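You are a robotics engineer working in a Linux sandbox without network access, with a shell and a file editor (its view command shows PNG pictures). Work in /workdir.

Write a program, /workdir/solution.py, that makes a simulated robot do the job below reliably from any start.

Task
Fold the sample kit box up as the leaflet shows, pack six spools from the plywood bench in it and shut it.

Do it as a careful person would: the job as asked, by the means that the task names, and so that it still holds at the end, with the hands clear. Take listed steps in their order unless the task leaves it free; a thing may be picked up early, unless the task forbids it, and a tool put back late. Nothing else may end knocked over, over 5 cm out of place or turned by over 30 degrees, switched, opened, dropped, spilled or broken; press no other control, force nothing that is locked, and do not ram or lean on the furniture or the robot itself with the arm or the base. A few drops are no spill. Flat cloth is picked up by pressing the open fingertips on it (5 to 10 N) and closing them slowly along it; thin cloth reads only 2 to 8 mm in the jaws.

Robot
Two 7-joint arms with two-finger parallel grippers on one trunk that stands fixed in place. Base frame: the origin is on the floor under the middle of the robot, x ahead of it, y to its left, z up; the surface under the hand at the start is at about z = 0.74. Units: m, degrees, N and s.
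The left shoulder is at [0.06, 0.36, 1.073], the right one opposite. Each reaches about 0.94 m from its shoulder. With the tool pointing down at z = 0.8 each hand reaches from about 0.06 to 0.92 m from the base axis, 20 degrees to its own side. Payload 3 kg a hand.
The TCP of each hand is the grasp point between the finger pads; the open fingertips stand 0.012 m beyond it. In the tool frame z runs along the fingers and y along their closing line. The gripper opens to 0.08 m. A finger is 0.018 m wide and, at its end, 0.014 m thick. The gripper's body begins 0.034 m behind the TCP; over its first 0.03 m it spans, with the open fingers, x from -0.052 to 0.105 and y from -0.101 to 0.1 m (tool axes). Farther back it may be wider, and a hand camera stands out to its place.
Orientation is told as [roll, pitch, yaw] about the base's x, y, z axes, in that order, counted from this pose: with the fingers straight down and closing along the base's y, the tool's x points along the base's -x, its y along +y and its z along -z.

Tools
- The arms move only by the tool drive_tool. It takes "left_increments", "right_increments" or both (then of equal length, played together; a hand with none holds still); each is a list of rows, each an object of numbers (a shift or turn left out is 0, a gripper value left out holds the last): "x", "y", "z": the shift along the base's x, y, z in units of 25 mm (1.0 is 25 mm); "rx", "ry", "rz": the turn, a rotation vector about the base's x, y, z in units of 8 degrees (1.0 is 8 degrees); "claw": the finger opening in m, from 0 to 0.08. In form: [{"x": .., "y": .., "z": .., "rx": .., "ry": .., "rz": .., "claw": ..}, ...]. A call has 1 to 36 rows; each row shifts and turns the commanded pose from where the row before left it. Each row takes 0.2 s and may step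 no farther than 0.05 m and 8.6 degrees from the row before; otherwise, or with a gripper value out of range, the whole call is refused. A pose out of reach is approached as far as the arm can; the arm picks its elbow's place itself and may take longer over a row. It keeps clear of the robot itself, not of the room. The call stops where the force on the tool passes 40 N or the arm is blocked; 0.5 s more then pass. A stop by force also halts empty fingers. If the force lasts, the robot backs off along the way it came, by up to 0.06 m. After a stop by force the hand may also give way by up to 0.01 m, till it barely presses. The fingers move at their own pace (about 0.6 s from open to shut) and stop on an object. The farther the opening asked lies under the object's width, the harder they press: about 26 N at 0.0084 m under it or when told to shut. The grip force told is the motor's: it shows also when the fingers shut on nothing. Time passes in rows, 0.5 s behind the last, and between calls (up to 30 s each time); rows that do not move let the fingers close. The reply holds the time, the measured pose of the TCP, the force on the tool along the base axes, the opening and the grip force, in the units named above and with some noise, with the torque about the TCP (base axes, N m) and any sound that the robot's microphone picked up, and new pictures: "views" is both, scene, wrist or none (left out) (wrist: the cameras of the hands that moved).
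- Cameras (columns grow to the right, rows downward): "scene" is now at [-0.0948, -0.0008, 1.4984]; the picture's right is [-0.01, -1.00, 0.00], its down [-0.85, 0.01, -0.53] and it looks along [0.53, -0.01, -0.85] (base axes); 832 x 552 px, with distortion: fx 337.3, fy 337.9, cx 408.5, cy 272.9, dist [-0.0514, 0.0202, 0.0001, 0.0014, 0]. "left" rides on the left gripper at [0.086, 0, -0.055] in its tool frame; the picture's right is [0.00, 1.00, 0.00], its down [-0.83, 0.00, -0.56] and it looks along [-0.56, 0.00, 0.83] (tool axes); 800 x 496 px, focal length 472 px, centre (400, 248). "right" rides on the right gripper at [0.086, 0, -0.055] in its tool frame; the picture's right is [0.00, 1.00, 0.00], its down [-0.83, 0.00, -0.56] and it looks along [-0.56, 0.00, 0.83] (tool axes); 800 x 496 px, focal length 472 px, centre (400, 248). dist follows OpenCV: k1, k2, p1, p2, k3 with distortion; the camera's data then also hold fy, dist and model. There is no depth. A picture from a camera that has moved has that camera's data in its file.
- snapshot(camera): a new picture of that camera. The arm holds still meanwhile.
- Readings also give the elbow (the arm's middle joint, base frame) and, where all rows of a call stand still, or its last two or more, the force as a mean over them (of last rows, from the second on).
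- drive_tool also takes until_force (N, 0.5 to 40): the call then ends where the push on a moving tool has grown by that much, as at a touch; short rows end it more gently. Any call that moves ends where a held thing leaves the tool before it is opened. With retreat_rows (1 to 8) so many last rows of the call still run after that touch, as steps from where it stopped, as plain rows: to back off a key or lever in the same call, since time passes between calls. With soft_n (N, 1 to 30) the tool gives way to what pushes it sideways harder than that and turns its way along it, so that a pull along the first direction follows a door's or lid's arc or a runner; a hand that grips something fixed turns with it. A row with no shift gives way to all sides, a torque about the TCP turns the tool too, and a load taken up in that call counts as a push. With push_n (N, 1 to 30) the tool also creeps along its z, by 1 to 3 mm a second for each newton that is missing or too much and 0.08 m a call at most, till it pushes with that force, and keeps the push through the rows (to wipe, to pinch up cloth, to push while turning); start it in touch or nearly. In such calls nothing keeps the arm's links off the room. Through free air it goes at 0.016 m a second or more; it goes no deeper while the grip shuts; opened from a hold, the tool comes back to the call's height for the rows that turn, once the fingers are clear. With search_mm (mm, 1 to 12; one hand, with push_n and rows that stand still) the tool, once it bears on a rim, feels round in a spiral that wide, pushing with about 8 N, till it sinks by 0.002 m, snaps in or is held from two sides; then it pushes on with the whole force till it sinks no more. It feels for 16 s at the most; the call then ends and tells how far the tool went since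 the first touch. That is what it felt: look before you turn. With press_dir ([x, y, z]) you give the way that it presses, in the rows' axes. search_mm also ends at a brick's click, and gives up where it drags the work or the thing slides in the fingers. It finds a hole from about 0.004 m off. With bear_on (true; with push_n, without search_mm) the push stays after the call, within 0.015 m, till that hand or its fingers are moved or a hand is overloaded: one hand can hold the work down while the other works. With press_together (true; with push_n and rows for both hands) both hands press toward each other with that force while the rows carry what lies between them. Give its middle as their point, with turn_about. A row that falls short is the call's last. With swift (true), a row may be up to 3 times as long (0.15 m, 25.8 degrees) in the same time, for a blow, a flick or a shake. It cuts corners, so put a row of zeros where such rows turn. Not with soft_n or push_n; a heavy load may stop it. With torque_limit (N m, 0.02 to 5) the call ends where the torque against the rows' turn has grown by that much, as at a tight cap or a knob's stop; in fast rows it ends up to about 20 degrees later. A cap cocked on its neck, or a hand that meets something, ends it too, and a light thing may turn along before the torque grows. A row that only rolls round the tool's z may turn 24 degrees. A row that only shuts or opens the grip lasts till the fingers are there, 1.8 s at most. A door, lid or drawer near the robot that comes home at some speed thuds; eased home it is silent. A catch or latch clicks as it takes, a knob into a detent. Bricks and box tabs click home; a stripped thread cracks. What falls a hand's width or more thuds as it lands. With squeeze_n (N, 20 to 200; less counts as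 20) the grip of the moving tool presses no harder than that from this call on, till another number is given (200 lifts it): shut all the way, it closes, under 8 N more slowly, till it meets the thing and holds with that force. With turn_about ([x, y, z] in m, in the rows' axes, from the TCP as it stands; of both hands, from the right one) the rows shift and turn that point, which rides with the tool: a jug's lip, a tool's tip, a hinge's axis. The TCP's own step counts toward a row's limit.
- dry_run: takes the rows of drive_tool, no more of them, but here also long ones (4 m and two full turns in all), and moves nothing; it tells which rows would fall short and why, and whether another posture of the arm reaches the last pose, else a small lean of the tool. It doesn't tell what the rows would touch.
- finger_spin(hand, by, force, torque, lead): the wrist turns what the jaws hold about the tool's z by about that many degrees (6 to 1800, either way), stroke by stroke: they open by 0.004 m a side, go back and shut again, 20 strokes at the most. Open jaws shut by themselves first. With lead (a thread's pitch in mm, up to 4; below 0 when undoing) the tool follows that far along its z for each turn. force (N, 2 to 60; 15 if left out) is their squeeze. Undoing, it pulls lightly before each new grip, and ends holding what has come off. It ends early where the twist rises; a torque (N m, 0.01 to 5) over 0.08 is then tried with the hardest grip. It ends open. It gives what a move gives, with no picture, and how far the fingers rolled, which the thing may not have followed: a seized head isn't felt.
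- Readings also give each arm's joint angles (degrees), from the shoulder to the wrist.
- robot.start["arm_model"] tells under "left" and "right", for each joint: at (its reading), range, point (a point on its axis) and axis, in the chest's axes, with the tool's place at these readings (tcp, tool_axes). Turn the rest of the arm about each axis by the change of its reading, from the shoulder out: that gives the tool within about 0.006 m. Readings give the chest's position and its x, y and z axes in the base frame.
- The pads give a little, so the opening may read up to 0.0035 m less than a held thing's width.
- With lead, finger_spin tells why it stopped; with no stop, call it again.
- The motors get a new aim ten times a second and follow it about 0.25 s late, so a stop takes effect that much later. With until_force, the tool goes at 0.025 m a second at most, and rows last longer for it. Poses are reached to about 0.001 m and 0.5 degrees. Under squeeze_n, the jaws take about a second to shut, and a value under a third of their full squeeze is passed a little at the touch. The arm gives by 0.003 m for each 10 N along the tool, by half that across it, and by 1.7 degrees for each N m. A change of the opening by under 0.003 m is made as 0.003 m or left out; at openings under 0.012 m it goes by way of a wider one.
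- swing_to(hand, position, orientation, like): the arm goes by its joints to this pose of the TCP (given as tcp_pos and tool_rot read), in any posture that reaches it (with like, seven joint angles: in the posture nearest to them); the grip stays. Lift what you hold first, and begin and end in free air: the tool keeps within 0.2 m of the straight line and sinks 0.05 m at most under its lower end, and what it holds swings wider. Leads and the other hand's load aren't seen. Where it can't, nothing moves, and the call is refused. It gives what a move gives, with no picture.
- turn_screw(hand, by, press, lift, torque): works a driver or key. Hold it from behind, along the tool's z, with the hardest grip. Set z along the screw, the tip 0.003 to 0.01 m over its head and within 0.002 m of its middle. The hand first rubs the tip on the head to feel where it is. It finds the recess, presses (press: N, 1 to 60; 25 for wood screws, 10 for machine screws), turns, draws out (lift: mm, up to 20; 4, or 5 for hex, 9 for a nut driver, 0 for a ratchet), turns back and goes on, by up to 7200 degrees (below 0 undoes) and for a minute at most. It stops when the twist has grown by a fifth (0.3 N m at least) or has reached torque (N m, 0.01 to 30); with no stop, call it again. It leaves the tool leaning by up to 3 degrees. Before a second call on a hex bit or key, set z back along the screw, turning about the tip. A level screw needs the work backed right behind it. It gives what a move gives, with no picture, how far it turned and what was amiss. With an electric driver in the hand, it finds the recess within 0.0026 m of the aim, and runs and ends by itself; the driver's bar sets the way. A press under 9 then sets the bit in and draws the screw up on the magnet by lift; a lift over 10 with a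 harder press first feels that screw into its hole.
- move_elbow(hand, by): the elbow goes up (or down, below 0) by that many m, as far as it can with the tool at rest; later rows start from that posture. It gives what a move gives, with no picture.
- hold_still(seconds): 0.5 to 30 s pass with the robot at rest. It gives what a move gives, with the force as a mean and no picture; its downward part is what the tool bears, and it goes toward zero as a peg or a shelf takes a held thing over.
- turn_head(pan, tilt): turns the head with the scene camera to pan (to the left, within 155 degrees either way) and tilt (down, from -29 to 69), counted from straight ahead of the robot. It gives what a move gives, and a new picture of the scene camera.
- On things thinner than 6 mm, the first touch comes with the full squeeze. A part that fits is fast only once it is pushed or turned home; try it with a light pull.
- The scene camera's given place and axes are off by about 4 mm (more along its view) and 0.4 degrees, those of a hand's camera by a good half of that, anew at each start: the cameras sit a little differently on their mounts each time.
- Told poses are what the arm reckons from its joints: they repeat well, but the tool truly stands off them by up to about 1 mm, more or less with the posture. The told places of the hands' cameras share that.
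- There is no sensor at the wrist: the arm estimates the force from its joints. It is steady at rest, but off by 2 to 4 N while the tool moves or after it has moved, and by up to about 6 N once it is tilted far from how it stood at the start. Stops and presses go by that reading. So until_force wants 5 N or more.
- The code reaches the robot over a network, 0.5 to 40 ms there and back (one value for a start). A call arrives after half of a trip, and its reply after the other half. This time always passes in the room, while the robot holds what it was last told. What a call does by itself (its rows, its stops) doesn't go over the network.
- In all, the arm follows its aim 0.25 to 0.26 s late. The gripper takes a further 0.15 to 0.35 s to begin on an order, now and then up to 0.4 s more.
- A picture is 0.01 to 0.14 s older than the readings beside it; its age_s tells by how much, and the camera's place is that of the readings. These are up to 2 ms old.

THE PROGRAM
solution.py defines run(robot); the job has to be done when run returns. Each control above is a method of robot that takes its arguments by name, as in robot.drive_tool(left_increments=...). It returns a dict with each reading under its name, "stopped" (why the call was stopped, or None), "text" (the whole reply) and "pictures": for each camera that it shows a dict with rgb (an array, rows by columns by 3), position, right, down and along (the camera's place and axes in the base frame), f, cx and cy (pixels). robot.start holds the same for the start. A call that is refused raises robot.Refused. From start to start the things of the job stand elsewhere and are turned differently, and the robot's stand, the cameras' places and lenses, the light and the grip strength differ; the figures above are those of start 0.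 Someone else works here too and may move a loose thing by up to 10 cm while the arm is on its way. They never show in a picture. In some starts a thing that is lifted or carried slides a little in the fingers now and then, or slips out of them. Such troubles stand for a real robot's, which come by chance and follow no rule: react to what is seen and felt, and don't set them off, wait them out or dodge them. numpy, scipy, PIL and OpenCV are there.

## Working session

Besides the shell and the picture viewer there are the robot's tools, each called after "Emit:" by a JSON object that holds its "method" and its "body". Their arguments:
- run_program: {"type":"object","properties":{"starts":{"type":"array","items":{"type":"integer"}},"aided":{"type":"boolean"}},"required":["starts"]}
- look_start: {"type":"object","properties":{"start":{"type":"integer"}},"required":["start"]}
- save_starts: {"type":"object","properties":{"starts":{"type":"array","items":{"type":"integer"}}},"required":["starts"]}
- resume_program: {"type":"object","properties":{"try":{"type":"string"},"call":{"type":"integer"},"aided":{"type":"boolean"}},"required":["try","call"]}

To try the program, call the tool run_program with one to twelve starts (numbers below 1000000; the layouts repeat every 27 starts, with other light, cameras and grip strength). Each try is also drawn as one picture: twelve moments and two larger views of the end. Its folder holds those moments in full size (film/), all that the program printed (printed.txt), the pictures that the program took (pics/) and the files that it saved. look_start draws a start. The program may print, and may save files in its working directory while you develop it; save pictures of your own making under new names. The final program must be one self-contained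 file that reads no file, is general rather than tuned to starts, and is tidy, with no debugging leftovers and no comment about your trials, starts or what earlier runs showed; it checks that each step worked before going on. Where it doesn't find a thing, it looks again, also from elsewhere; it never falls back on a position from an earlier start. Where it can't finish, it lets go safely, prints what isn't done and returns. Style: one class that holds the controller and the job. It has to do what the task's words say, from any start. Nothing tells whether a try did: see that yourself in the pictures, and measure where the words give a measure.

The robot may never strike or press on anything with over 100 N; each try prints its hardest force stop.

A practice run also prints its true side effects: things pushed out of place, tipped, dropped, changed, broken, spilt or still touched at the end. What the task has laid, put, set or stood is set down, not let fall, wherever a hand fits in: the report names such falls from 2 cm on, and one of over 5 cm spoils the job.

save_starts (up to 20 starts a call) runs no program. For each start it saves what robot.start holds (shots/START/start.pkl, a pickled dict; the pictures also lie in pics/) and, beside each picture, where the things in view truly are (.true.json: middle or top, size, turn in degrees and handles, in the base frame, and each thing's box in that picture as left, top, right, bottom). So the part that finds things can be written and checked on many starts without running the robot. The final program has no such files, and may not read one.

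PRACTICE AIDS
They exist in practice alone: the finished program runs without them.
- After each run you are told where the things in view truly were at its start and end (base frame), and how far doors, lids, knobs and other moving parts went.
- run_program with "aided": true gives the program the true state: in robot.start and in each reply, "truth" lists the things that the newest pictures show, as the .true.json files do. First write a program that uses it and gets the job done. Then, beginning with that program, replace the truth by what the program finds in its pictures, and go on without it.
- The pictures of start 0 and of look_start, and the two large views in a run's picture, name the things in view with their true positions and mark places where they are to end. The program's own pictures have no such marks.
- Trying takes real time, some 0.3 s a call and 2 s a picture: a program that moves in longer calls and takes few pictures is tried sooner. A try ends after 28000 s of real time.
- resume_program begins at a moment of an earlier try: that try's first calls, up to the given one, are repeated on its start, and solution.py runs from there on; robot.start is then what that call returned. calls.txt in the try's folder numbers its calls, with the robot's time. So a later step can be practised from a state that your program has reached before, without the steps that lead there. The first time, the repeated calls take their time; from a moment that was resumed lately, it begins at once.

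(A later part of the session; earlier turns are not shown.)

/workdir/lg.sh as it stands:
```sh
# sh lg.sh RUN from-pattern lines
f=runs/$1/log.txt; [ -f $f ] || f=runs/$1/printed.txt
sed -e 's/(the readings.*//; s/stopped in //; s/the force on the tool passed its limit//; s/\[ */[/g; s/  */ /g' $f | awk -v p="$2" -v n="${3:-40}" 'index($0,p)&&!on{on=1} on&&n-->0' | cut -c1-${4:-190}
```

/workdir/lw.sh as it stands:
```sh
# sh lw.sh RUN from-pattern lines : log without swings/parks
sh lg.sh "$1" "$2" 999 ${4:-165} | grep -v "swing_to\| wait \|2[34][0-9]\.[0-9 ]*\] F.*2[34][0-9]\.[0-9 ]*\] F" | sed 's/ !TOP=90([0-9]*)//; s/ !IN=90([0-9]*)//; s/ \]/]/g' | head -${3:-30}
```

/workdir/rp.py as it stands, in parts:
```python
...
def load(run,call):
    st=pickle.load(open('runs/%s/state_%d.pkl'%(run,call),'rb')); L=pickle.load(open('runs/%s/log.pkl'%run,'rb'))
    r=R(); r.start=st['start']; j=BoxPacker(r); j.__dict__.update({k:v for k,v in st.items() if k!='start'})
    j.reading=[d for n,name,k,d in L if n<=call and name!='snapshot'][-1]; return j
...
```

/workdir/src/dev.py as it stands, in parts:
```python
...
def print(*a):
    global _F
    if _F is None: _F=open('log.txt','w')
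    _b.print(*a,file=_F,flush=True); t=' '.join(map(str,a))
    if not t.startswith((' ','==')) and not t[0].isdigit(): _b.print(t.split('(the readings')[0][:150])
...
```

```bash
cd /workdir && cat src/2_see.py
```

```text
# ---------------------------------------------------------------- pictures

def make_view(name, picture):
    """A picture with its camera's data and the colour measures that the fits use."""
    colours = cv2.GaussianBlur(picture["rgb"].astype(np.float32), (0, 0), 0.8)
    contrast = np.minimum(colours[..., 1], colours[..., 2]) - colours[..., 0]
    return {"name": name, "colours": colours, "contrast": contrast,
            "teal": 2 * contrast / (colours.sum(2) + 20),
            "hidden": np.zeros(contrast.shape, np.float32),
            "told": (1000 * np.array(picture["position"]),
                     np.array([picture[axis] for axis in ("right", "down", "along")])),
            "focal": np.array([picture["f"], picture.get("fy", picture["f"])]),
            "centre": np.array([picture["cx"], picture["cy"]]),
            "dist": picture.get("dist")}


def mount(view, error):
    """Corrects the camera's told place by its mounting error: a shift and a turn, in its axes."""
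    position, axes = view["told"]
    view["position"] = position + error[:3] @ axes
    view["axes"] = turned(error[3:]).T @ axes


def project(view, points):
    """Pixels and depths of points in the base frame."""
    local = (points - view["position"]) @ view["axes"].T
    flat = local[..., :2] / np.maximum(local[..., 2:], 15)
    if view["dist"] is not None:
        k1, k2, p1, p2, k3 = view["dist"]
        x, y = flat[..., 0], flat[..., 1]
        r2 = np.minimum(x * x + y * y, 3)
        gain = 1 + r2 * (k1 + r2 * (k2 + r2 * k3))
        flat = np.stack([x * gain + 2 * p1 * x * y + p2 * (r2 + 2 * x * x),
                         y * gain + 2 * p2 * x * y + p1 * (r2 + 2 * y * y)], -1)
    return flat * view["focal"] + view["centre"], local[..., 2]


def sample(image, pixels, outside=0):
    """Values of an image at a two-dimensional array of pixels."""
    return cv2.remap(image, np.clip(pixels, -9, 9999).astype(np.float32), None, cv2.INTER_LINEAR,
                     borderMode=cv2.BORDER_CONSTANT, borderValue=(outside,) * 3)


def hide(view, balls, radii):
    """Marks the pixels that these balls, which stand for the robot, may cover."""
    pixels, depths = project(view, balls)
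    ranges = norm(balls - view["position"])
    for pixel, depth, distance, radius in zip(pixels, depths, ranges, radii):
        if depth > max(radius, 0.5 * distance):
            size = view["focal"][0] * radius * distance / depth ** 2
            cv2.circle(view["hidden"], tuple(pixel.astype(int).tolist()), int(size) + 2, 1.0, -1)


def overlap(views, state):
    """How well the box's outline in this state covers the teal pixels, in square mm."""
    turns, shifts = panel_frames(state)
    corners = OUTLINES @ turns.transpose(0, 2, 1) + shifts[:, None]
    total = 0.0
    for view in views:
        scale = 2 if view["name"] == "scene" else 4
        if "votes" not in view:
            votes = np.clip(8 * (view["teal"] - 0.15), -1, 1) * (1 - view["hidden"])
            view["votes"] = votes[::scale, ::scale] * (0.4 if view["name"] == "scene" else 1)
            view["area"] = (scale * max(norm(view["position"] - state[:3]), 250)
                            / view["focal"][0]) ** 2
        pixels, depths = project(view, corners)
        mask = np.zeros(view["votes"].shape, np.uint8)
        for polygon in pixels[depths.max(1) > 15]:
            cv2.fillConvexPoly(mask, (polygon * 16 / scale).astype(np.int32), 1, shift=4)
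        total += view["area"] * cv2.mean(view["votes"], mask)[0] * cv2.countNonZero(mask)
    return total


def search(views, state, creases):
    """Coarse fit of the box's place and of the named creases; gives the score and the state."""
    best = overlap(views, state)

    def improve(slot, values):
        nonlocal best, state
        before = best
        for value in values:
            trial = state.copy()
            trial[slot] = value
            score = overlap(views, trial)
            if score > best + 30:
                best, state = score, trial
        return best > before

    for step in (24, 12, 6, 3):
        for name in creases:
            angle = state[SLOT[name]]
            improve(SLOT[name], range(-20 * ("ear" in name), 101, 10) if step > 6
                    else (angle - step, angle + step))
        while any([improve(slot, (state[slot] - size, state[slot] + size))
                   for slot, size in ((0, step), (1, step), (3, step / 3))]):
            pass
    return best, state


def meets_teal(origin, rays, turns, shifts):
    """Whether each ray first meets a printed face of the box, not a cut edge or nothing."""
    normals = PLANES[..., :3] @ turns.transpose(0, 2, 1)
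    room = PLANES[..., 3] + np.einsum("nkj,nj->nk", normals, shifts - origin)
    slopes = (normals @ rays.T + 1e-9).astype(np.float32)
    ranges = room[..., None].astype(np.float32) / slopes
    entries = np.where(slopes < 0, ranges, -np.inf)
    entry = entries.max(1)
    entry[(entry < 0) | (entry > np.where(slopes > 0, ranges, np.inf).min(1))] = np.inf
    panel, ray = entry.argmin(0), np.arange(len(rays))
    return np.isfinite(entry[panel, ray]) & PRINTED[panel, entries[panel, :, ray].argmax(1)]


def teal_borders(view, state):
    """The edge points at which teal ends in this view, with the way out of the teal in pixels."""
    turns, shifts = panel_frames(state)
    points = edge_points(state)
    pixels, depths = project(view, points)
    chosen = np.flatnonzero((depths > 40) & (sample(view["hidden"], pixels[None], 1)[0] == 0))
    ways = np.einsum("nij,nj->ni", turns[EDGE_PANELS[chosen]], EDGE_WAYS[chosen])
    along = project(view, points[chosen] + ways)[0] - pixels[chosen]
    normals = along[:, ::-1] * (1, -1) / (norm(along)[:, None] + 1e-9)
    rays = (points[chosen] - view["position"]) / depths[chosen, None]
    for offset in (0.15, 2.0):
        if not len(chosen):
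            break
        aside = offset * (normals / view["focal"]) @ view["axes"][:2]
        inner, outer = meets_teal(view["position"], np.r_[rays - aside, rays + aside],
                                  turns, shifts).reshape(2, -1)
        keep = inner != outer if offset < 1 else inner & ~outer
        normals = np.where(inner[:, None], normals, -normals)
        chosen, normals, rays = chosen[keep], normals[keep], rays[keep]
    return chosen, normals


def border_errors(view, state, reach):
    """How far the picture's teal borders lie from the model's, looking up to reach mm away.

    Gives the errors in mm (nan where none is found), their derivatives by the state and by the
    camera's mounting error, and each point's panel and pixel size.
    """
    chosen, normals = teal_borders(view, state)
    if not len(chosen):
        return None
    points, panels = edge_points(state)[chosen], EDGE_PANELS[chosen]
    pixels, depths = project(view, points)
    size = depths / view["focal"][0]
    limit = np.clip(reach / size, 2, 40)
    steps = np.arange(-int(limit.max()) - 3, int(limit.max()) + 4)
    lines = pixels[:, None] + normals[:, None] * steps[:, None]
    contrast, teal = sample(view["contrast"], lines), sample(view["teal"], lines)
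    fall = contrast[:, :-2] - contrast[:, 2:]
    before, peak, after = fall[:, :-2], fall[:, 1:-1], fall[:, 2:]
    found = ((peak > before) & (peak >= after) & (peak > 8) & (teal[:, :-4] > 0.15)
             & (teal[:, 4:] < 0.1) & (sample(view["hidden"], lines, 1)[:, 4:] == 0))
    offsets = steps[2:-2] + 0.5 * (after - before) / np.maximum(2 * peak - before - after, 1e-6)
    offsets = np.where(found & (abs(offsets) < limit[:, None]), offsets, np.inf)
    errors = offsets[np.arange(len(points)), abs(offsets).argmin(1)] * size

    slope = np.stack([((project(view, points + 0.1 * axis)[0] - pixels) * normals).sum(1)
                      for axis in np.eye(3)], 1) * 10 * size[:, None]
    turns, shifts = panel_frames(state)
    axes = np.einsum("nij,nj->ni", turns, AXES)
    hinges = np.einsum("nij,nj->ni", turns, HINGES) + shifts
    swept = np.cross(points, slope) @ axes.T - slope @ np.cross(axes, hinges).T
    by_state = np.c_[slope, np.radians(swept) * CARRIED_BY[panels]]
    by_mount = -np.c_[slope @ view["axes"].T,
                      np.radians(np.cross(points - view["position"], slope)) @ view["axes"].T]
    return np.where(np.isfinite(errors), errors, np.nan), by_state, by_mount, panels, size


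def refine(views, state, spread, mounts, mount_spread):
    """Fits the box's state and the cameras' mounting errors to the teal borders.

    The spreads tell how far each value may be off. Gives the state, the mounting errors and,
    for each panel, how many of its border points the pictures should show and how many they do.
    """
    cameras = list(mounts)
    prior = np.r_[state, np.ravel([mounts[name] for name in cameras])]
    stiffness = np.r_[spread, np.ravel([mount_spread[name] for name in cameras])] ** -2.0
    values, n = prior.copy(), len(state)
    for reach in (12, 9, 6, 4, 2.5, 2.5):
        normal, pull = np.diag(stiffness), stiffness * (prior - values)
        expected, matched = np.zeros((2, len(NAMES)))
        for view in views:
            own = n + 6 * cameras.index(view["name"]) + np.arange(6)
            mount(view, values[own])
            borders = border_errors(view, values[:n], reach)
            if borders is None:
                continue
            errors, by_state, by_mount, panels, size = borders
            found = ~np.isnan(errors)
            errors = np.nan_to_num(errors)
            noise = np.hypot(0.4, 0.4 * size)
            weights = found / (3 * noise) ** 2 / (1 + (errors / np.maximum(reach / 4, noise)) ** 2)
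            slopes = np.zeros((len(errors), len(values)))
            slopes[:, :n], slopes[:, own] = by_state, by_mount
            normal += slopes.T @ (slopes * weights[:, None])
            pull += slopes.T @ (weights * errors)
            expected += np.bincount(panels, minlength=len(NAMES))
            matched += np.bincount(panels, found & (abs(errors) < 1 + size), len(NAMES))
        values += np.linalg.solve(normal, pull)
    return values[:n], dict(zip(cameras, values[n:].reshape(-1, 6))), expected, matched


def bench_edge(view, start, way, half_width):
    """The point at which the bench ends, going this way from start: the first long, sharp border."""
    along, aside = np.arange(0, 360, 2.0), np.linspace(-half_width, half_width, 60)
    grid = start + along[:, None, None] * way + aside[:, None] * np.cross(Z, way)
    shades = np.log(sample(view["colours"], project(view, grid)[0]) + 15)
    change = np.median(norm(shades[4:] - shades[:-4]), 1)
    return start + way * along[4 + np.argmax(change >= min(0.25, change.max()))]


def spools_in(view, centre, half_size, grain):
    """Scores and places of upright spools whose tops lie level with centre, the best first.

    The picture is laid out flat at that height; a spool shows as a round rim about a dark hole.
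    """
    xs, ys = (np.arange(-half, half + grain, grain) for half in half_size)
    grid = centre + np.stack([*np.meshgrid(xs, ys, indexing="ij"),
                              np.zeros((len(xs), len(ys)))], -1)
    pixels, depths = project(view, grid)
    seen = (sample(view["hidden"], pixels, 1) == 0) & (depths > 30)
    shades = np.log(sample(view["colours"], pixels) + 15)
    shades = cv2.GaussianBlur(shades, (0, 0), 0.6)
    dx, dy = np.gradient(shades, axis=(0, 1))
    blur = np.maximum(grain, depths / view["focal"][0])
    strength = (dx * dx + dy * dy).sum(2) + (0.07 * grain / blur) ** 2
    strength[cv2.erode(np.uint8(seen), np.ones((5, 5))) == 0] = np.inf
    even, odd = (dx * dx - dy * dy).sum(2) / strength, (2 * dx * dy).sum(2) / strength

    offsets = grain * np.arange(-int(26 / grain), int(26 / grain) + 1)
    radius, bearing = np.hypot(offsets[:, None], offsets), np.arctan2(offsets, offsets[:, None])

    def mean(image, weights, pattern=1):
        return cv2.filter2D(image.astype(np.float32), -1, weights * pattern / weights.sum())

    def roundness(size):
        ring = np.exp(-0.5 * ((radius - size) / max(0.6, 0.5 * grain)) ** 2)
        return mean(even, ring, np.cos(2 * bearing)) + mean(odd, ring, np.sin(2 * bearing))

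    shade = shades.mean(2)
    dark = mean(shade, abs(radius - 8) < 2) - mean(shade, radius < 3)
    score = np.minimum(roundness(SPOOL_RADIUS), 2 * dark) + 0.3 * roundness(4.3)
    score[~seen] = 0
    found = []
    while score.max() > 0.55:
        i = np.unravel_index(score.argmax(), score.shape)
        found.append((float(score[i]), grid[i]))
        score[norm(grid - grid[i]) < 41] = 0
    return found
```

```bash
cd /workdir && ls runs | tail -20; sh lw.sh 053_start5 "== folding a wing" 60 200
```

```text
052_start13
052_start2
052_start4
052_start5
052_start6
052_start7
052_start8
052_start9
053_start0
053_start1
053_start11
053_start12
053_start13
053_start2
053_start4
053_start5
053_start6
053_start7
053_start8
053_start9
== folding a wing of the lid (call 184, t334)
 fold_wing['right', 0] merits[13]
191 t351 L[-30.2 12.4 84.8] F[-1 0 0] o69.4 R[169.2 -160.1 113.] F[3 -1 -3] o0.0 
 fit@194 ok 403/474 [421.2 6. 738.9 19.9] err[-0.8 1. -0.1] t0
195 t356 L[-29.9 12.4 5.2] F[-3 5 26] o69.4 R[169.1 -109.8 61.8] F[4 1 0] o0.0 
196 t358 (l F[-3 5 25]) R[79.6 -110.1 95.9] F[5 0 -1] o0.0 
197 t361 R[63.9 -112.7 95.9] F[4 1 -1] o30.1 STOP row 12 (left hand): at 40 N 
folding a wing of the lid: row 12 (left hand): at 40 N 
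198 t365 R[64. -163.4 102.] F[3 3 -1] o40.2 
199 t368 L[-36.6 12.7 57.4] F[1 1 0] o79.5 
 fit@207 ok*** 1121/1195 [399. 14.2 738.9 22.3] err[-0. 1.2 0.3] t0 BW=40(41)[49/57] LID=4(3)[20/23] lw=3(1)[122/124] rw=15(15)[145/147]
 fold_wing['right', 1] merits[24]
211 t391 L[-30.5 11.7 85.] F[-1 0 0] o69.4 R[172.1 -160.9 110.] F[2 0 -2] o0.0 
 fit@214 ok 427/489 [398.6 14.2 738.9 22.6] err[-0.4 1.2 0.6] t0
215 t396 L[-29.9 11.5 5.2] F[-4 3 26] o69.6 R[172.5 -111.1 59.5] F[4 -2 0] o0.0 
216 t399 (l F[-3 3 26]) R[79.9 -110.4 95.7] F[6 0 -1] o0.0 
217 t403 (l F[-4 3 26]) R[66.4 -97.3 97.2] F[3 -4 2] o39.7 
218 t406 R[65.9 -75.1 97.] F[3 -1 -2] o14.1 STOP row 11 (right hand): the held thing left the tool; the commanded pose is now the measured one
219 t408 L[-29.2 11.8 5.3] F[-2 4 30] o69.4 R[65.5 -72.9 96.6] F[4 -5 -1] o16.2 
220 t410 R[65.9 -72. 97.2] F[3 -1 0] o6.7 STOP row 3 (right hand): the held thing left the tool; the commanded pose is now the measured one
221 t411 L[-29.2 11.7 5.7] F[0 -1 3] o69.4 R[66.1 -72.2 97.2] F[4 0 -1] o6.6 STOP row 3 (right hand): the held thing left the tool; the commanded pose is now the measured one
222 t413 L[-29.2 11.8 5.7] F[0 -1 4] o69.4 R[65.5 -72. 97.3] F[4 1 1] o6.2 STOP row 3 (right hand): the held thing left the tool; the commanded pose is now the measured one
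223 t414 L[-29.2 11.8 5.7] F[0 -1 4] o69.4 R[65.6 -72.1 97.3] F[4 1 1] o6.2 STOP row 2 (right hand): the held thing left the tool; the commanded pose is now the measured one
folding a wing of the lid: row 2 (right hand): the held thing left the tool; the commanded pose is now the measured one
224 t415 R[65.4 -72.1 99.1] F[3 0 -1] o4.2 STOP row 3 (right hand): the held thing left the tool; the commanded pose is now the measured one
225 t416 L[-29.2 11.7 6.2] F[0 -1 1] o69.4 R[65.7 -72.2 99.3] F[3 0 -2] o5.3 STOP row 1 (right hand): the held thing left the tool; the commanded pose is now the measured one
226 t417 L[-29.2 11.7 6.2] F[0 -1 1] o69.4 R[65.7 -72.3 99.2] F[4 0 -1] o5.8 
227 t420 R[65.8 -121.9 103.1] F[3 1 0] o15.4 
228 t424 L[-37.1 11.9 58.] F[0 -1 0] o79.5 
 fit@236 ok*** 931/1043 [350.2 -1.7 738.9 -11.6] err[0.2 1.3 -0.6] t0 BW=45(?)[44/54] LID=4(4)[18/21] lw=2(1)[86/89] rw=20(100)[28/80]
 fold_wing['left', 2] merits[25]
242 t448 L[166.3 160.2 115.8] F[-1 -2 -2] o0.0 R[-29.8 -12. 85.1] F[1 -1 -1] o70.1 
 fit@245 ok 449/481 [350.6 -3.6 738.9 -11.6] err[0.6 -0.6 -0.6] t0
246 t452 L[165.6 110.2 66.] F[0 0 -2] o0.0 R[-30.2 -11.5 5.3] F[-2 -8 26] o70.1 
247 t454 L[78.6 110.4 96.4] F[1 -2 -2] o0.0 (r F[-2 -8 26]) 
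248 t458 L[65.9 98.9 96.1] F[3 7 0] o39.4 (r F[-3 -6 27]) 
249 t461 L[65.6 79.5 96.9] F[1 16 2] o14.6 (r F[4 -12 28]) 
250 t463 L[65.5 78.3 97.4] F[0 14 4] o0.0 (r F[4 -14 28]) 
252 t469 L[78.7 80.4 95.1] F[-2 -2 -2] o80.0 STOP row 4 (right hand): at 40 N 
folding a wing of the lid: row 4 (right hand): at 40 N 
253 t473 L[79.2 131.2 100.5] F[0 -3 -1] o80.0 
254 t476 R[-37.5 -13.4 56.7] F[1 -1 -1] o80.0 
 fit@265 ok*** 1077/1177 [320.3 -28.5 738.9 -13.4] err[-0.7 1.5 -0.4] t0 BW=44(44)[55/61] LID=11(11)[76/83] lw=52(52)[161/169] rw=100(100)[40/66]
== folding the flap (call 265, t489)
 fold_flap['right', 'left'] merits[25]
272 t505 L[149.6 164.7 116.6] F[-1 -2 -2] o80.0 R[-29.6 -12.3 85.] F[1 -1 -1] o70.1 
 fit@275 ok 592/657 [320.6 -31. 738.9 -13.1] err[-0.4 -1. -0.1] t0
276 t509 L[149.5 91.4 87.2] F[0 -1 0] o80.0 R[-29.2 -11.6 5.5] F[-2 -5 34] o70.2 
277 t513 L[78.4 84.5 151.3] F[0 -2 -2] o0.0 (r F[-2 -5 34]) 
folding the flap: the lid is not in the grip
278 t516 L[77.8 134.1 157.9] F[0 -4 -1] o9.9 (r F[-2 -5 34]) 
279 t520 R[-36.3 -11.6 56.2] F[0 -2 -2] o80.0 
 fit@287 ok* 1063/1163 [313.2 -42.4 738.9 -16.9] err[-0.8 0.6 0.1] t0 BW=44(44)[54/59] LID=11(11)[78/83] FLAP=-0(-1)[122/125]
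 spools 6 err[1.6 0.9 1.6 3.4 0.6 3.4] true 6 tilts [0, 0, 0, 0, 0, 0]
 fold_flap['right', 'left'] merits[25]
291 t542 L[149.5 165. 116.4] F[-1 -2 1] o80.0 R[-29.9 -11.4 84.8] F[1 -1 -1] o70.1 
 fit@294 ok 589/655 [313.5 -44.9 738.9 -16.7] err[-0.5 -1.9 0.3] t0
295 t546 L[148.6 92.2 87.6] F[-1 -3 0] o80.0 R[-29.1 -11.4 5.2] F[-3 -3 34] o70.1 
296 t550 L[78.7 85.3 151.5] F[-1 -3 -1] o0.0 (r F[-3 -3 34]) 
folding the flap: the lid is not in the grip
```

```bash
cd /workdir && sh lw.sh 053_start2 "== folding a wing" 70 200
```

```text
== folding a wing of the lid (call 183, t336)
 fold_wing['right', 0] merits[24]
189 t349 L[-29.7 11.5 84.6] F[1 0 1] o69.8 R[169.5 -159.5 112.4] F[-4 0 4] o0.0 
 fit@192 ok 364/445 [495.7 -137.2 740.8 15.1] err[1.7 -1.2 0.1] t0
193 t352 L[-29.8 11.2 3.6] F[-3 1 19] o69.8 R[169.4 -110.2 62.7] F[-5 -1 2] o0.0 
194 t355 (l F[-2 1 19]) R[79.7 -109.6 96.4] F[-4 -1 1] o0.0 
195 t359 (l F[-2 1 19]) R[65.8 -93.1 96.4] F[-5 0 2] o39.6 
196 t362 (l F[-2 0 19]) R[65.7 -70.3 96.8] F[-3 0 2] o14.8 
197 t364 (l F[-1 0 19]) R[65.6 -70.2 97.] F[-3 -1 2] o7.6 
199 t370 (l F[-2 1 19]) R[76.3 -148.8 96.5] F[-4 1 1] o79.9 
200 t372 L[-29.3 11. 90.] F[1 -1 0] o69.8 
 fit@208 ok*** 914/985 [491.7 -132. 740.8 16.7] err[0.7 0. -0.3] t0 BW=39(?)[40/56] LID=-0(-0)[13/16] lw=3(1)[83/86] rw=1(?)[100/100]
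 fold_wing['right', 1] merits[17]
211 t393 L[-30.6 12. 84.7] F[1 0 -1] o69.8 R[172.9 -160. 106.4] F[-6 0 2] o0.0 
 fit@214 ok 345/417 [492.3 -132.4 740.8 16.3] err[1.3 -0.4 -0.7] t0
215 t397 L[-30.3 12.4 3.4] F[-2 5 19] o69.8 R[173. -110.1 57.] F[-4 -1 3] o0.0 
216 t400 (l F[-1 4 18]) R[79.3 -110.3 95.7] F[-2 0 0] o0.0 
217 t404 (l F[-1 3 19]) R[65.6 -94.3 96.] F[-3 -2 3] o40.0 
218 t408 (l F[-1 3 19]) R[64.5 -70.9 96.5] F[-3 -1 1] o15.1 
219 t409 (l F[0 3 19]) R[64.8 -70.9 96.3] F[-4 -2 1] o4.0 
221 t416 (l F[0 2 19]) R[76.6 -149.8 96.2] F[-3 1 2] o79.9 
222 t417 L[-29.6 11.3 89.7] F[0 -2 -1] o69.8 
 fit@233 ok*** 880/949 [489. -129.1 740.8 17.8] err[0. -0.1 -0.2] t0 BW=39(?)[41/55] LID=0(-0)[15/17] lw=3(1)[82/86] rw=1(?)[99/99]
 fold_wing['right', 2] merits[17]
240 t444 L[-30.1 12.8 84.9] F[2 -1 1] o69.8 R[172.6 -159.8 107.9] F[-4 1 1] o0.0 
 fit@243 ok 309/394 [489.9 -129.6 740.8 17.4] err[0.9 -0.6 -0.6] t0
244 t448 L[-30.1 12. 3.4] F[-2 7 20] o69.8 R[172.4 -110.4 58.1] F[-5 1 3] o0.0 
245 t451 (l F[-1 6 20]) R[79.6 -110.5 95.9] F[-3 -2 0] o0.0 
246 t455 (l F[-2 4 21]) R[65.9 -97.2 96.7] F[-5 -6 2] o40.0 
247 t457 (l F[1 5 20]) R[65.4 -76.6 97.] F[-2 -10 3] o17.3 
248 t459 (l F[-1 6 20]) R[67.2 -77.1 96.9] F[3 -9 3] o4.0 
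250 t465 (l F[-2 6 20]) R[75.9 -149.9 96.8] F[-4 2 2] o79.9 
251 t467 L[-30.2 12.3 89.8] F[0 0 -1] o69.8 
 fit@262 ok*** 993/1073 [486.2 -126. 740.8 18.8] err[0.2 0. -0.2] t0 BW=43(?)[43/55] LID=1(0)[38/45] lw=3(1)[83/86] rw=101(101)[139/144]
== folding the flap (call 262, t480)
 fold_flap['right', 'left'] merits[25]
266 t493 L[151. 165.2 115.] F[2 -2 2] o79.9 R[-30.2 -12.1 84.4] F[-2 -1 3] o69.8 
 fit@269 ok 612/708 [486.6 -125.8 740.8 18.7] err[0.6 0.2 -0.3] t0
270 t496 L[151.2 92.6 85.1] F[2 -1 2] o79.9 R[-30.1 -12.6 3.4] F[-3 -4 25] o69.8 
271 t500 L[79.3 86.4 150.4] F[2 -1 2] o2.9 (r F[-2 -4 25]) 
272 t504 R[103.5 63.6 248.1] F[-1 1 0] o0.0 
273 t505 R[103.4 64.5 204.1] F[0 0 2] o0.0 
274 t509 R[79.8 64.8 182.4] F[4 4 6] o38.9 
275 t510 R[76.3 63.5 175.8] F[2 2 8] o41.4 
277 t516 R[54.6 64. 247.2] F[0 -2 0] o79.6 
278 t522 R[-30.3 -12.5 3.6] F[-3 -2 29] o69.8 
279 t526 L[150.4 176.1 150.8] F[3 -1 3] o79.9 (r F[-3 -2 29]) 
280 t528 R[-30.9 -12.9 89.] F[-1 2 1] o69.8 
 fit@287 ok*** 966/1043 [486.8 -125.7 740.8 17.7] err[0.8 0.3 -0.3] t0 BW=46(?)[50/65] LID=0(1)[37/44] FLAP=59(59)[54/64]
== folding a wing of the lid (call 287, t537)
 fold_wing['left', 0] merits[25]
293 t551 L[164.9 160.3 116.6] F[2 -3 2] o0.0 R[-30.1 -12.6 84.6] F[-2 0 0] o69.8 
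 fit@296 ok 485/527 [486.9 -125. 740.8 17.7] err[0.9 1. -0.3] t0
297 t554 L[164.9 110.4 66.9] F[3 0 2] o0.0 R[-30.1 -12.2 3.6] F[-5 0 23] o69.5 
298 t557 L[80.6 110.8 96.3] F[3 -1 5] o0.0 (r F[-4 1 22]) 
299 t560 L[66.1 95.2 97.] F[1 3 5] o40.3 (r F[-5 0 23]) 
300 t563 L[66.7 74.6 96.7] F[2 6 4] o16.9 (r F[-5 -1 23]) 
301 t565 L[67.5 73.6 96.7] F[3 3 4] o9.7 (r F[-4 -1 23]) 
303 t571 L[77.8 150.1 96.6] F[2 -5 2] o79.9 (r F[-5 -2 23]) 
304 t572 R[-29.3 -13.5 89.8] F[1 0 2] o69.8 
 fit@311 ok*** 939/1041 [487. -131.4 740.8 16.2] err[1. -0.4 0.2] t0 BW=44(?)[52/65] LID=1(1)[55/63] lw=36(84)[33/75] rw=101(101)[128/136]
 fold_wing['left', 1] merits[25]
317 t595 L[166.4 160.6 114.7] F[0 -2 1] o0.0 R[-30.4 -12.1 84.4] F[-1 1 2] o69.8 
 fit@320 ok 336/381 [486.8 -130.4 740.8 16.3] err[0.8 0.6 0.3] t0 !lw=36(84)
321 t598 L[166.3 110.9 65.] F[3 -1 3] o0.0 R[-30. -12.2 3.6] F[-4 3 24] o69.8 
322 t601 L[79.7 110.6 96.4] F[1 -3 3] o0.0 (r F[-4 3 24]) 
323 t604 L[65. 94.4 96.7] F[3 -3 2] o40.0 (r F[-4 3 24]) 
324 t608 L[64.8 71.2 96.7] F[1 -3 3] o15.1 (r F[-3 3 24]) 
325 t609 L[64.6 71.4 96.9] F[2 -2 3] o4.0 (r F[-3 2 24]) 
327 t616 L[75.9 151. 97.] F[1 -5 3] o79.9 (r F[-3 2 23]) 
```

```bash
cd /workdir && ls runs/053_start5 runs/053_start5/film | head -40; python3 - <<'E'
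import pickle
for run,calls in (('053_start5',(196,197,198,252)),):
    L=pickle.load(open('runs/%s/log.pkl'%run,'rb'))
    for n,name,k,d in L:
        if n in calls:
            print(n,name,{a:(len(b) if isinstance(b,list) else b) for a,b in k.items()}); print(d['text'][:1500]); print()
E
for s in 13 8 6 4 7 12; do echo "--- $s"; sh lg.sh 053_start$s "== folding a wing" 999 190 | grep -B2 -A1 "at 4[0-9] N\|at [5-9][0-9] N" | grep -v "^folding\|^--" | head -12; done
```

```text
runs/053_start5:
calls.txt
film
film.png
log.pkl
log.txt
pics
printed.txt
solution.py
state_103.pkl
state_129.pkl
state_165.pkl
state_17.pkl
state_184.pkl
state_265.pkl
state_345.pkl
state_46.pkl
state_77.pkl

runs/053_start5/film:
00_0s.png
01_34s.png
02_80s.png
03_114s.png
04_170s.png
05_242s.png
06_325s.png
07_391s.png
08_448s.png
09_505s.png
10_580s.png
11_647s.png
196 drive_tool {'right_increments': 10}
t: 358.2
left_tcp_pos: [0.3872, 0.0068, 0.756]
left_tool_rot: [0.0, -8.6, 19.6]
left_wrist_force: [-4.1, 3.4, 25.3]
left_torque: [0.13, 0.33, -0.06]
left_opening: 0.0694
left_grasp_force: 0.1
left_joint angles: [-59.0, -61.4, 119.3, 132.5, 81.5, 42.0, 20.1]
left_elbow: [-0.0311, 0.069, 1.1891]
right_tcp_pos: [0.5375, -0.0817, 0.8358]
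right_tool_rot: [2.1, 84.9, -68.1]
right_wrist_force: [4.7, 1.6, -0.7]
right_torque: [0.26, 0.49, 1.2]
right_opening: 0.0
right_grasp_force: 19.1
right_joint angles: [-130.8, -57.2, 134.5, 111.2, 103.3, 119.1, 24.9]
right_elbow: [0.298, -0.173, 1.1959]
right joints allow a turn about the tool's z of: [90.0, -220.0]
chest position: [-0.0003, -0.0, 1.073]
chest axes: [[1.0, 0.0, 0.0003], [0.0, 1.0, 0.0], [-0.0003, 0.0, 1.0]]
head pan, tilt: [10.3, 56.5]
stops so far: 1, the hardest at 40 N

197 drive_tool {'right_increments': 16}
t: 361.1
left_tcp_pos: [0.387, 0.0067, 0.7563]
left_tool_rot: [0.0, -8.5, 19.6]
left_wrist_force: [-0.4, 1.2, 3.1]
left_torque: [0.06, 0.18, -0.19]
left_opening: 0.0696
left_grasp_force: 0.4
left_joint angles: [-59.0, -61.3, 119.2, 132.5, 81.4, 42.1, 20.1]
left_elbow: [-0.0312, 0.0691, 1.1901]
right_tcp_pos: [0.5236, -0.0895, 0.8358]
right_tool_rot: [-2.6, 85.0, -72.9]
right_wrist_force: [3.4, 2.4, -1.0]
right_torque: [0.26, 0.49, 1.06]
right_opening: 0.0301
right_grasp_force: 0.1
right_joint angles: [-129.8, -56.3, 133.7, 114.2, 102.3, 119.7, 23.4]
right_elbow: [0.294, -0.172, 1.201]
right joints allow a turn about the tool's z of: [90.0, -210.0]
chest position: [0.0, 0.0001, 1.073]
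chest axes: [[1.0, 0.0, 0.0], [0.0, 1.0, -0.0001], [0.0, 0.0001, 1.0]]
head pan, tilt: [10.3, 56.5]
stops so far: 2, the hardest at 40 N
stopped in row 12 (left hand): the force on the tool passed its limit at 40 N (the readings are from after the stop); the commanded pose is now the measured one

198 drive_tool {'right_increments': 14}
t: 364.6
left_tcp_pos: [0.3871, 0.0068, 0.7564]
left_tool_rot: [0.0, -8.6, 19.6]
left_wrist_force: [0.0, 0.9, 2.6]
left_torque: [0.08, 0.15, -0.14]
left_opening: 0.0694
left_grasp_force: 0.0
left_joint angles: [-59.0, -61.3, 119.2, 132.5, 81.4, 42.1, 20.1]
left_elbow: [-0.0309, 0.0691, 1.1891]
right_tcp_pos: [0.541, -0.1371, 0.8419]
right_tool_rot: [-2.6, 84.9, -72.9]
right_wrist_force: [1.5, 4.0, -1.1]
right_torque: [0.08, 0.63, 1.15]
right_opening: 0.0402
right_grasp_force: 0.1
right_joint angles: [-134.3, -58.2, 131.5, 111.4, 99.0, 123.7, 22.7]
right_elbow: [0.312, -0.1901, 1.193]
right joints allow a turn about the tool's z of: [90.0, -230.0]
chest position: [0.0, -0.0, 1.073]
chest axes: [[1.0, 0.0, 0.0], [0.0, 1.0, 0.0], [0.0, 0.0, 1.0]]
head pan, tilt: [10.3, 56.5]
stops so far: 2, the hardest at 40 N

252 drive_tool {'left_increments': 6}
t: 469.2
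left_tcp_pos: [0.4464, 0.071, 0.835]
left_tool_rot: [-2.8, 84.9, 75.2]
left_wrist_force: [-2.1, -2.1, -2.2]
left_torque: [-0.17, -0.07, 0.19]
left_opening: 0.08
left_grasp_force: 0.1
left_joint angles: [-40.7, 52.2, 51.5, 134.1, 64.1, 51.3, 20.8]
left_elbow: [0.3151, 0.494, 1.2259]
right_tcp_pos: [0.317, -0.0101, 0.757]
right_tool_rot: [-0.1, -8.7, -12.1]
right_wrist_force: [0.4, -1.6, -0.6]
right_torque: [0.23, 0.15, 0.05]
right_opening: 0.0701
right_grasp_force: 0.1
right_joint angles: [-84.3, -30.2, 150.6, 145.7, 42.4, 8.4, 39.9]
right_elbow: [0.0781, -0.136, 1.3101]
left joints allow a turn about the tool's z of: [280.0, -100.0]
chest position: [-0.0001, -0.0002, 1.073]
chest axes: [[1.0, 0.0001, 0.0002], [-0.0001, 1.0, 0.0002], [-0.0002, -0.0002, 1.0]]
head pan, tilt: [10.3, 56.5]
stops so far: 3, the hardest at 40 N
stopped in row 4 (right hand): the force on the tool passed its limit at 40 N (the readings are from after the stop); the commanded pose is now the measured one

--- 13
219 t403 L[-30.1 12.3 6.2] F[-7 3 27] o70.0 R[170.7 -110.6 60.1] F[1 -3 -3] o0.0 
220 t406 (l F[-6 2 26]) R[79.7 -110.5 96.4] F[2 -3 -2] o0.0 
221 t409 R[65.3 -115.6 95.3] F[0 -2 -2] o30.1 STOP row 11 (left hand): at 40 N 
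222 t413 R[65.3 -166. 101.6] F[1 -2 -2] o40.0 
324 t612 L[166.5 109.6 65.8] F[1 -1 0] o0.0 R[-30.2 -11.9 5.9] F[-3 -7 24] o70.0 
325 t615 L[79.9 109.9 96. ] F[3 0 0] o0.0 (r F[-3 -8 24]) 
326 t618 L[64.1 112.8 95.2] F[1 -1 1] o30.2 STOP row 12 (right hand): at 40 N 
327 t621 L[63.5 162.7 102.1] F[0 -1 0] o40.1 
--- 8
191 t348 L[66.1 79.4 97.8] F[1 17 7] o7.0 (r F[3 -9 26]) 
192 t353 wait (l F[2 16 6]) (r F[3 -10 26]) 
193 t354 L[78.4 83.7 95.6] F[2 3 0] o80.1 STOP row 5 (right hand): at 40 N 
194 t357 L[78.5 132.9 102.6] F[1 2 1] o80.1 
--- 6
241 t451 R[55.3 63.4 246.6] F[-2 1 -1] o79.9 
242 t457 (l F[3 2 -8]) R[-30.1 -11.9 5.6] F[-7 -3 30] o70.0 
243 t459 L[79.3 83.9 150.5] F[3 1 -3] o76.5 STOP row 1 (right hand): at 40 N 
244 t463 L[78.9 133.6 154.7] F[2 1 -2] o79.6 
--- 4
--- 7
--- 12
```

```bash
cd /workdir
for s in 11 2 7; do echo "--- $s"; sh lw.sh 053_start$s "== rolling" 70 175 | awk '/== raising/{exit} {print}' | tail -n +12; done
```

```text
--- 11
 fit@145 ok*** 1130/1211 [389.8 -92.5 739.6 10.7] err[0.8 -0.5 -0.3] t0 FW=-1(?)[60/65] TOP=3(?)[6/6] IN=-0(?)[127/133]
 roll_front['left', 0, 1] merits[-20, -20, -20, 17]
148 t286 L[-182.6 49.4 79.8] F[-1 2 1] o0.0 R[49.8 -8.5 66.2] F[-1 1 -1] o30.0 
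 fit@151 ok 215/267 [389.8 -92.7 739.6 10.7] err[0.8 -0.7 -0.3] t0
152 t292 L[-181.1 49.5 0.6] F[1 4 11] o0.0 R[50.3 -7.9 7.] F[-8 -3 35] o30.0 
153 t293 L[-181.2 49.5 0.6] F[1 2 6] o0.0 (r F[-8 -3 34]) 
154 t294 L[-178.2 49.8 0.6] F[-4 1 2] o0.0 (r F[-7 -2 34]) 
155 t296 L[-177.8 50. 0.6] F[-5 1 2] o0.0 (r F[-6 -2 34]) 
156 t297 L[-177.4 50.2 0.7] F[-6 2 3] o0.0 (r F[-5 -3 34]) 
157 t303 L[-123.6 50. 81.8] F[-8 5 5] o0.0 (r F[-2 -2 32]) 
158 t305 L[-181. 49.4 21.] F[0 1 1] o0.0 (r F[-3 -1 32]) 
 fit@161 ok*** 126/153 [393. -94.8 739.6 10.3] err[1. -0.8 0.3] t0 FW=20(19)[10/10]
162 t313 L[-61.2 49.7 48.9] F[-5 2 7] o39.2 (r F[-1 -1 32]) 
163 t314 L[-55.1 49.5 42.5] F[-2 3 6] o42.3 (r F[-1 -1 32]) 
164 t318 L[-61.2 49.7 12.4] F[1 0 6] o27.7 (r F[-3 -1 33]) 
165 t320 L[-67. 50.2 13.7] F[-13 4 11] o9.0 (r F[3 0 31]) 
166 t324 L[-67.2 49.3 9.9] F[-4 7 26] o9.2 (r F[3 -1 31]) heard: click, click 
167 t326 L[-67.1 49.3 72.] F[-2 0 1] o26.3 (r F[3 -1 31]) 
168 t329 L[-64.2 44.6 48.4] F[-3 5 18] o0.0 (r F[3 -1 31]) 
169 t331 L[-63.8 44.5 47.7] F[-3 6 26] o0.0 (r F[3 -1 31]) 
170 t332 L[-64. 44.3 89.3] F[-2 0 -1] o0.0 (r F[3 -1 31]) 
171 t334 R[51.5 -4.2 89.5] F[-1 0 0] o30.0 
 fit@178 ok 985/1054 [394.3 -93.7 739.6 9.9] err[1.3 0.3 -0.1] t0 FW=89(?)[153/159] !rfe=85(90)
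--- 2
140 t259 L[-181. 49.9 20.2] F[1 -1 4] o0.0 (r F[-1 -1 27]) 
 fit@143 ok*** 147/164 [493.7 -132.3 740.8 16.2] err[1.7 -0.3 0.2] t0 FW=24(24)[10/10]
144 t267 L[-62.5 49.6 49.4] F[-3 1 7] o39.6 (r F[0 -1 26]) 
145 t268 L[-56.3 49.2 44.1] F[-2 0 9] o39.6 (r F[0 -1 26]) 
146 t271 L[-60.7 50.2 12.9] F[4 0 5] o28.1 (r F[0 -1 26]) 
147 t273 L[-63.3 50. 13.] F[-3 2 6] o19.1 (r F[1 -1 26]) 
148 t275 L[-68.5 49.8 13.7] F[-4 0 8] o9.0 (r F[1 -1 26]) 
149 t279 L[-68.3 49.5 11.6] F[1 5 28] o9.4 (r F[2 -1 25]) heard: click, click 
150 t281 L[-68.7 50.1 69.2] F[1 -1 -1] o26.3 (r F[1 -1 25]) left hand out of reach, approached as far as the arm can: row 7 (row 7: the arm would meet the other arm; short by 
rolling the front in: a pose was out of reach
151 t284 L[-68.8 49.9 69.7] F[1 -2 -2] o36.4 (r F[1 -1 26]) left hand out of reach, approached as far as the arm can: row 8 (row 8: the arm would meet the other arm; short by 
While backing off: a pose was out of reach
152 t287 R[70.6 -5. 42.5] F[1 -1 -3] o40.0 
153 t290 L[66.8 239. 238.8] F[1 1 0] o36.4 R[-81.4 -239.2 229.7] F[1 0 -1] o40.0 
154 t292 R[-78.4 -237.5 239.1] F[2 0 -2] o40.0 
 fit@161 ok 1020/1057 [493.8 -135.3 740.8 15.7] err[0.8 -0.3 -0.3] t0 FW=89(89)[167/172]
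--- 7
 fit@135 ok*** 102/171 [582.1 16.2 741.3 4.5] err[1.1 0.2 -0.5] t0 FW=22(22)[20/21]
136 t254 (l F[1 1 20]) R[-61.3 -50.5 49.] F[-3 0 4] o39.6 
137 t255 (l F[1 1 19]) R[-55.4 -50.1 44.1] F[-3 0 7] o39.6 
138 t258 (l F[1 1 21]) R[-60.2 -50.5 13.5] F[3 0 3] o27.6 
139 t259 R[-62.4 -50.6 14.5] F[1 1 -2] o8.9 STOP row 2 (right hand): at 40 N 
rolling the front in: row 2 (right hand): at 40 N 
140 t262 R[-64.5 -61.9 65.] F[0 0 -1] o19.0 
141 t267 L[73.7 4.8 50.6] F[-1 -1 0] o40.1 
 fit@148 ok** 1117/1210 [587.1 19.6 741.3 5.1] err[1.1 -0.4 0.1] t0 FW=51(?)[64/70] TOP=53(49)[135/137] IN=56(61)[73/88]
 roll_front['right', 0, 1] merits[17]
151 t282 L[49.1 8.2 67.2] F[-1 -1 1] o29.5 R[-73.6 -50.5 94.3] F[0 -1 -2] o79.7 
 fit@154 ok 351/404 [587.1 19.2 741.3 5.] err[1.1 -0.8 -0.] t0 !IN=56(61)
155 t286 L[50.6 7.6 5.7] F[-8 3 22] o29.5 R[-73.5 -49.9 25.2] F[0 0 -1] o79.7 
156 t292 (l F[-3 1 20]) R[-53.8 -50. 36.5] F[-1 1 -2] o42.0 
157 t295 (l F[-3 0 20]) R[-62.4 -50.5 12.8] F[2 0 1] o27.6 
158 t297 (l F[0 -2 18]) R[-65.7 -50.1 11.5] F[-7 -1 2] o8.9 
159 t301 (l F[0 -1 18]) R[-65.8 -50. 11.3] F[-3 -1 21] o9.1 
160 t305 (l F[-1 0 20]) R[-66. -50.2 5.] F[1 1 8] o9.1 
161 t307 (l F[-1 -1 19]) R[-66.2 -51.2 67.3] F[0 0 -1] o26.2 
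rolling the front in: the inner wall's tabs did not click home
162 t311 (l F[-2 0 20]) R[-67.2 -61.9 119.2] F[0 0 -1] o36.2 
163 t314 L[76.2 7.5 52.2] F[-2 -1 -1] o38.6 
 fit@170 ok*** 1053/1120 [588.6 23.1 741.3 5.7] err[0.6 0.1 -0.3] t0 FW=90(90)[160/165] TOP=90(74)[3/4] IN=91(104)[2/2]
 roll_front['right', 0, 2] merits[15]
173 t331 L[51.3 8. 67.6] F[-1 -1 0] o30.0 R[-55.1 -49.8 108.] F[1 -1 -1] o79.9 
 fit@176 ok 435/483 [588.3 22.9 741.3 5.6] err[0.3 -0.1 -0.4] t0 !IN=91(104)
177 t335 L[51.5 8.1 5.8] F[-6 4 19] o29.8 R[-56.2 -49.9 38.] F[1 -1 -2] o79.9 
178 t339 (l F[-2 3 18]) R[-52.8 -50.4 37.1] F[1 1 -1] o41.8 
179 t342 (l F[-1 2 17]) R[-61.8 -50.7 12.7] F[1 0 -2] o27.6 
180 t344 (l F[0 2 17]) R[-64.3 -50.2 11.4] F[-5 -1 -1] o9.1 
181 t348 (l F[1 1 16]) R[-64.2 -50. 11.1] F[-6 -5 22] o9.4 
182 t351 (l F[2 2 16]) R[-64.3 -50.1 4.2] F[-2 1 8] o9.4 heard: click, click 
183 t354 (l F[1 1 16]) R[-64.2 -50.9 67.3] F[1 1 -2] o26.4 
184 t357 (l F[2 1 16]) R[-63.8 -45.2 47.4] F[0 -3 10] o0.0 
185 t359 (l F[2 1 15]) R[-63.4 -45.3 46.6] F[-3 -4 22] o0.0 
186 t360 (l F[1 2 16]) R[-63.6 -45.8 90.6] F[1 0 -1] o0.0 
187 t362 L[54.7 7.9 89.9] F[0 0 0] o30.0 
 fit@194 ok 1057/1122 [591.5 25.6 741.3 6.3] err[0.5 -0.4 0.3] t0 FW=89(89)[162/166]
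```

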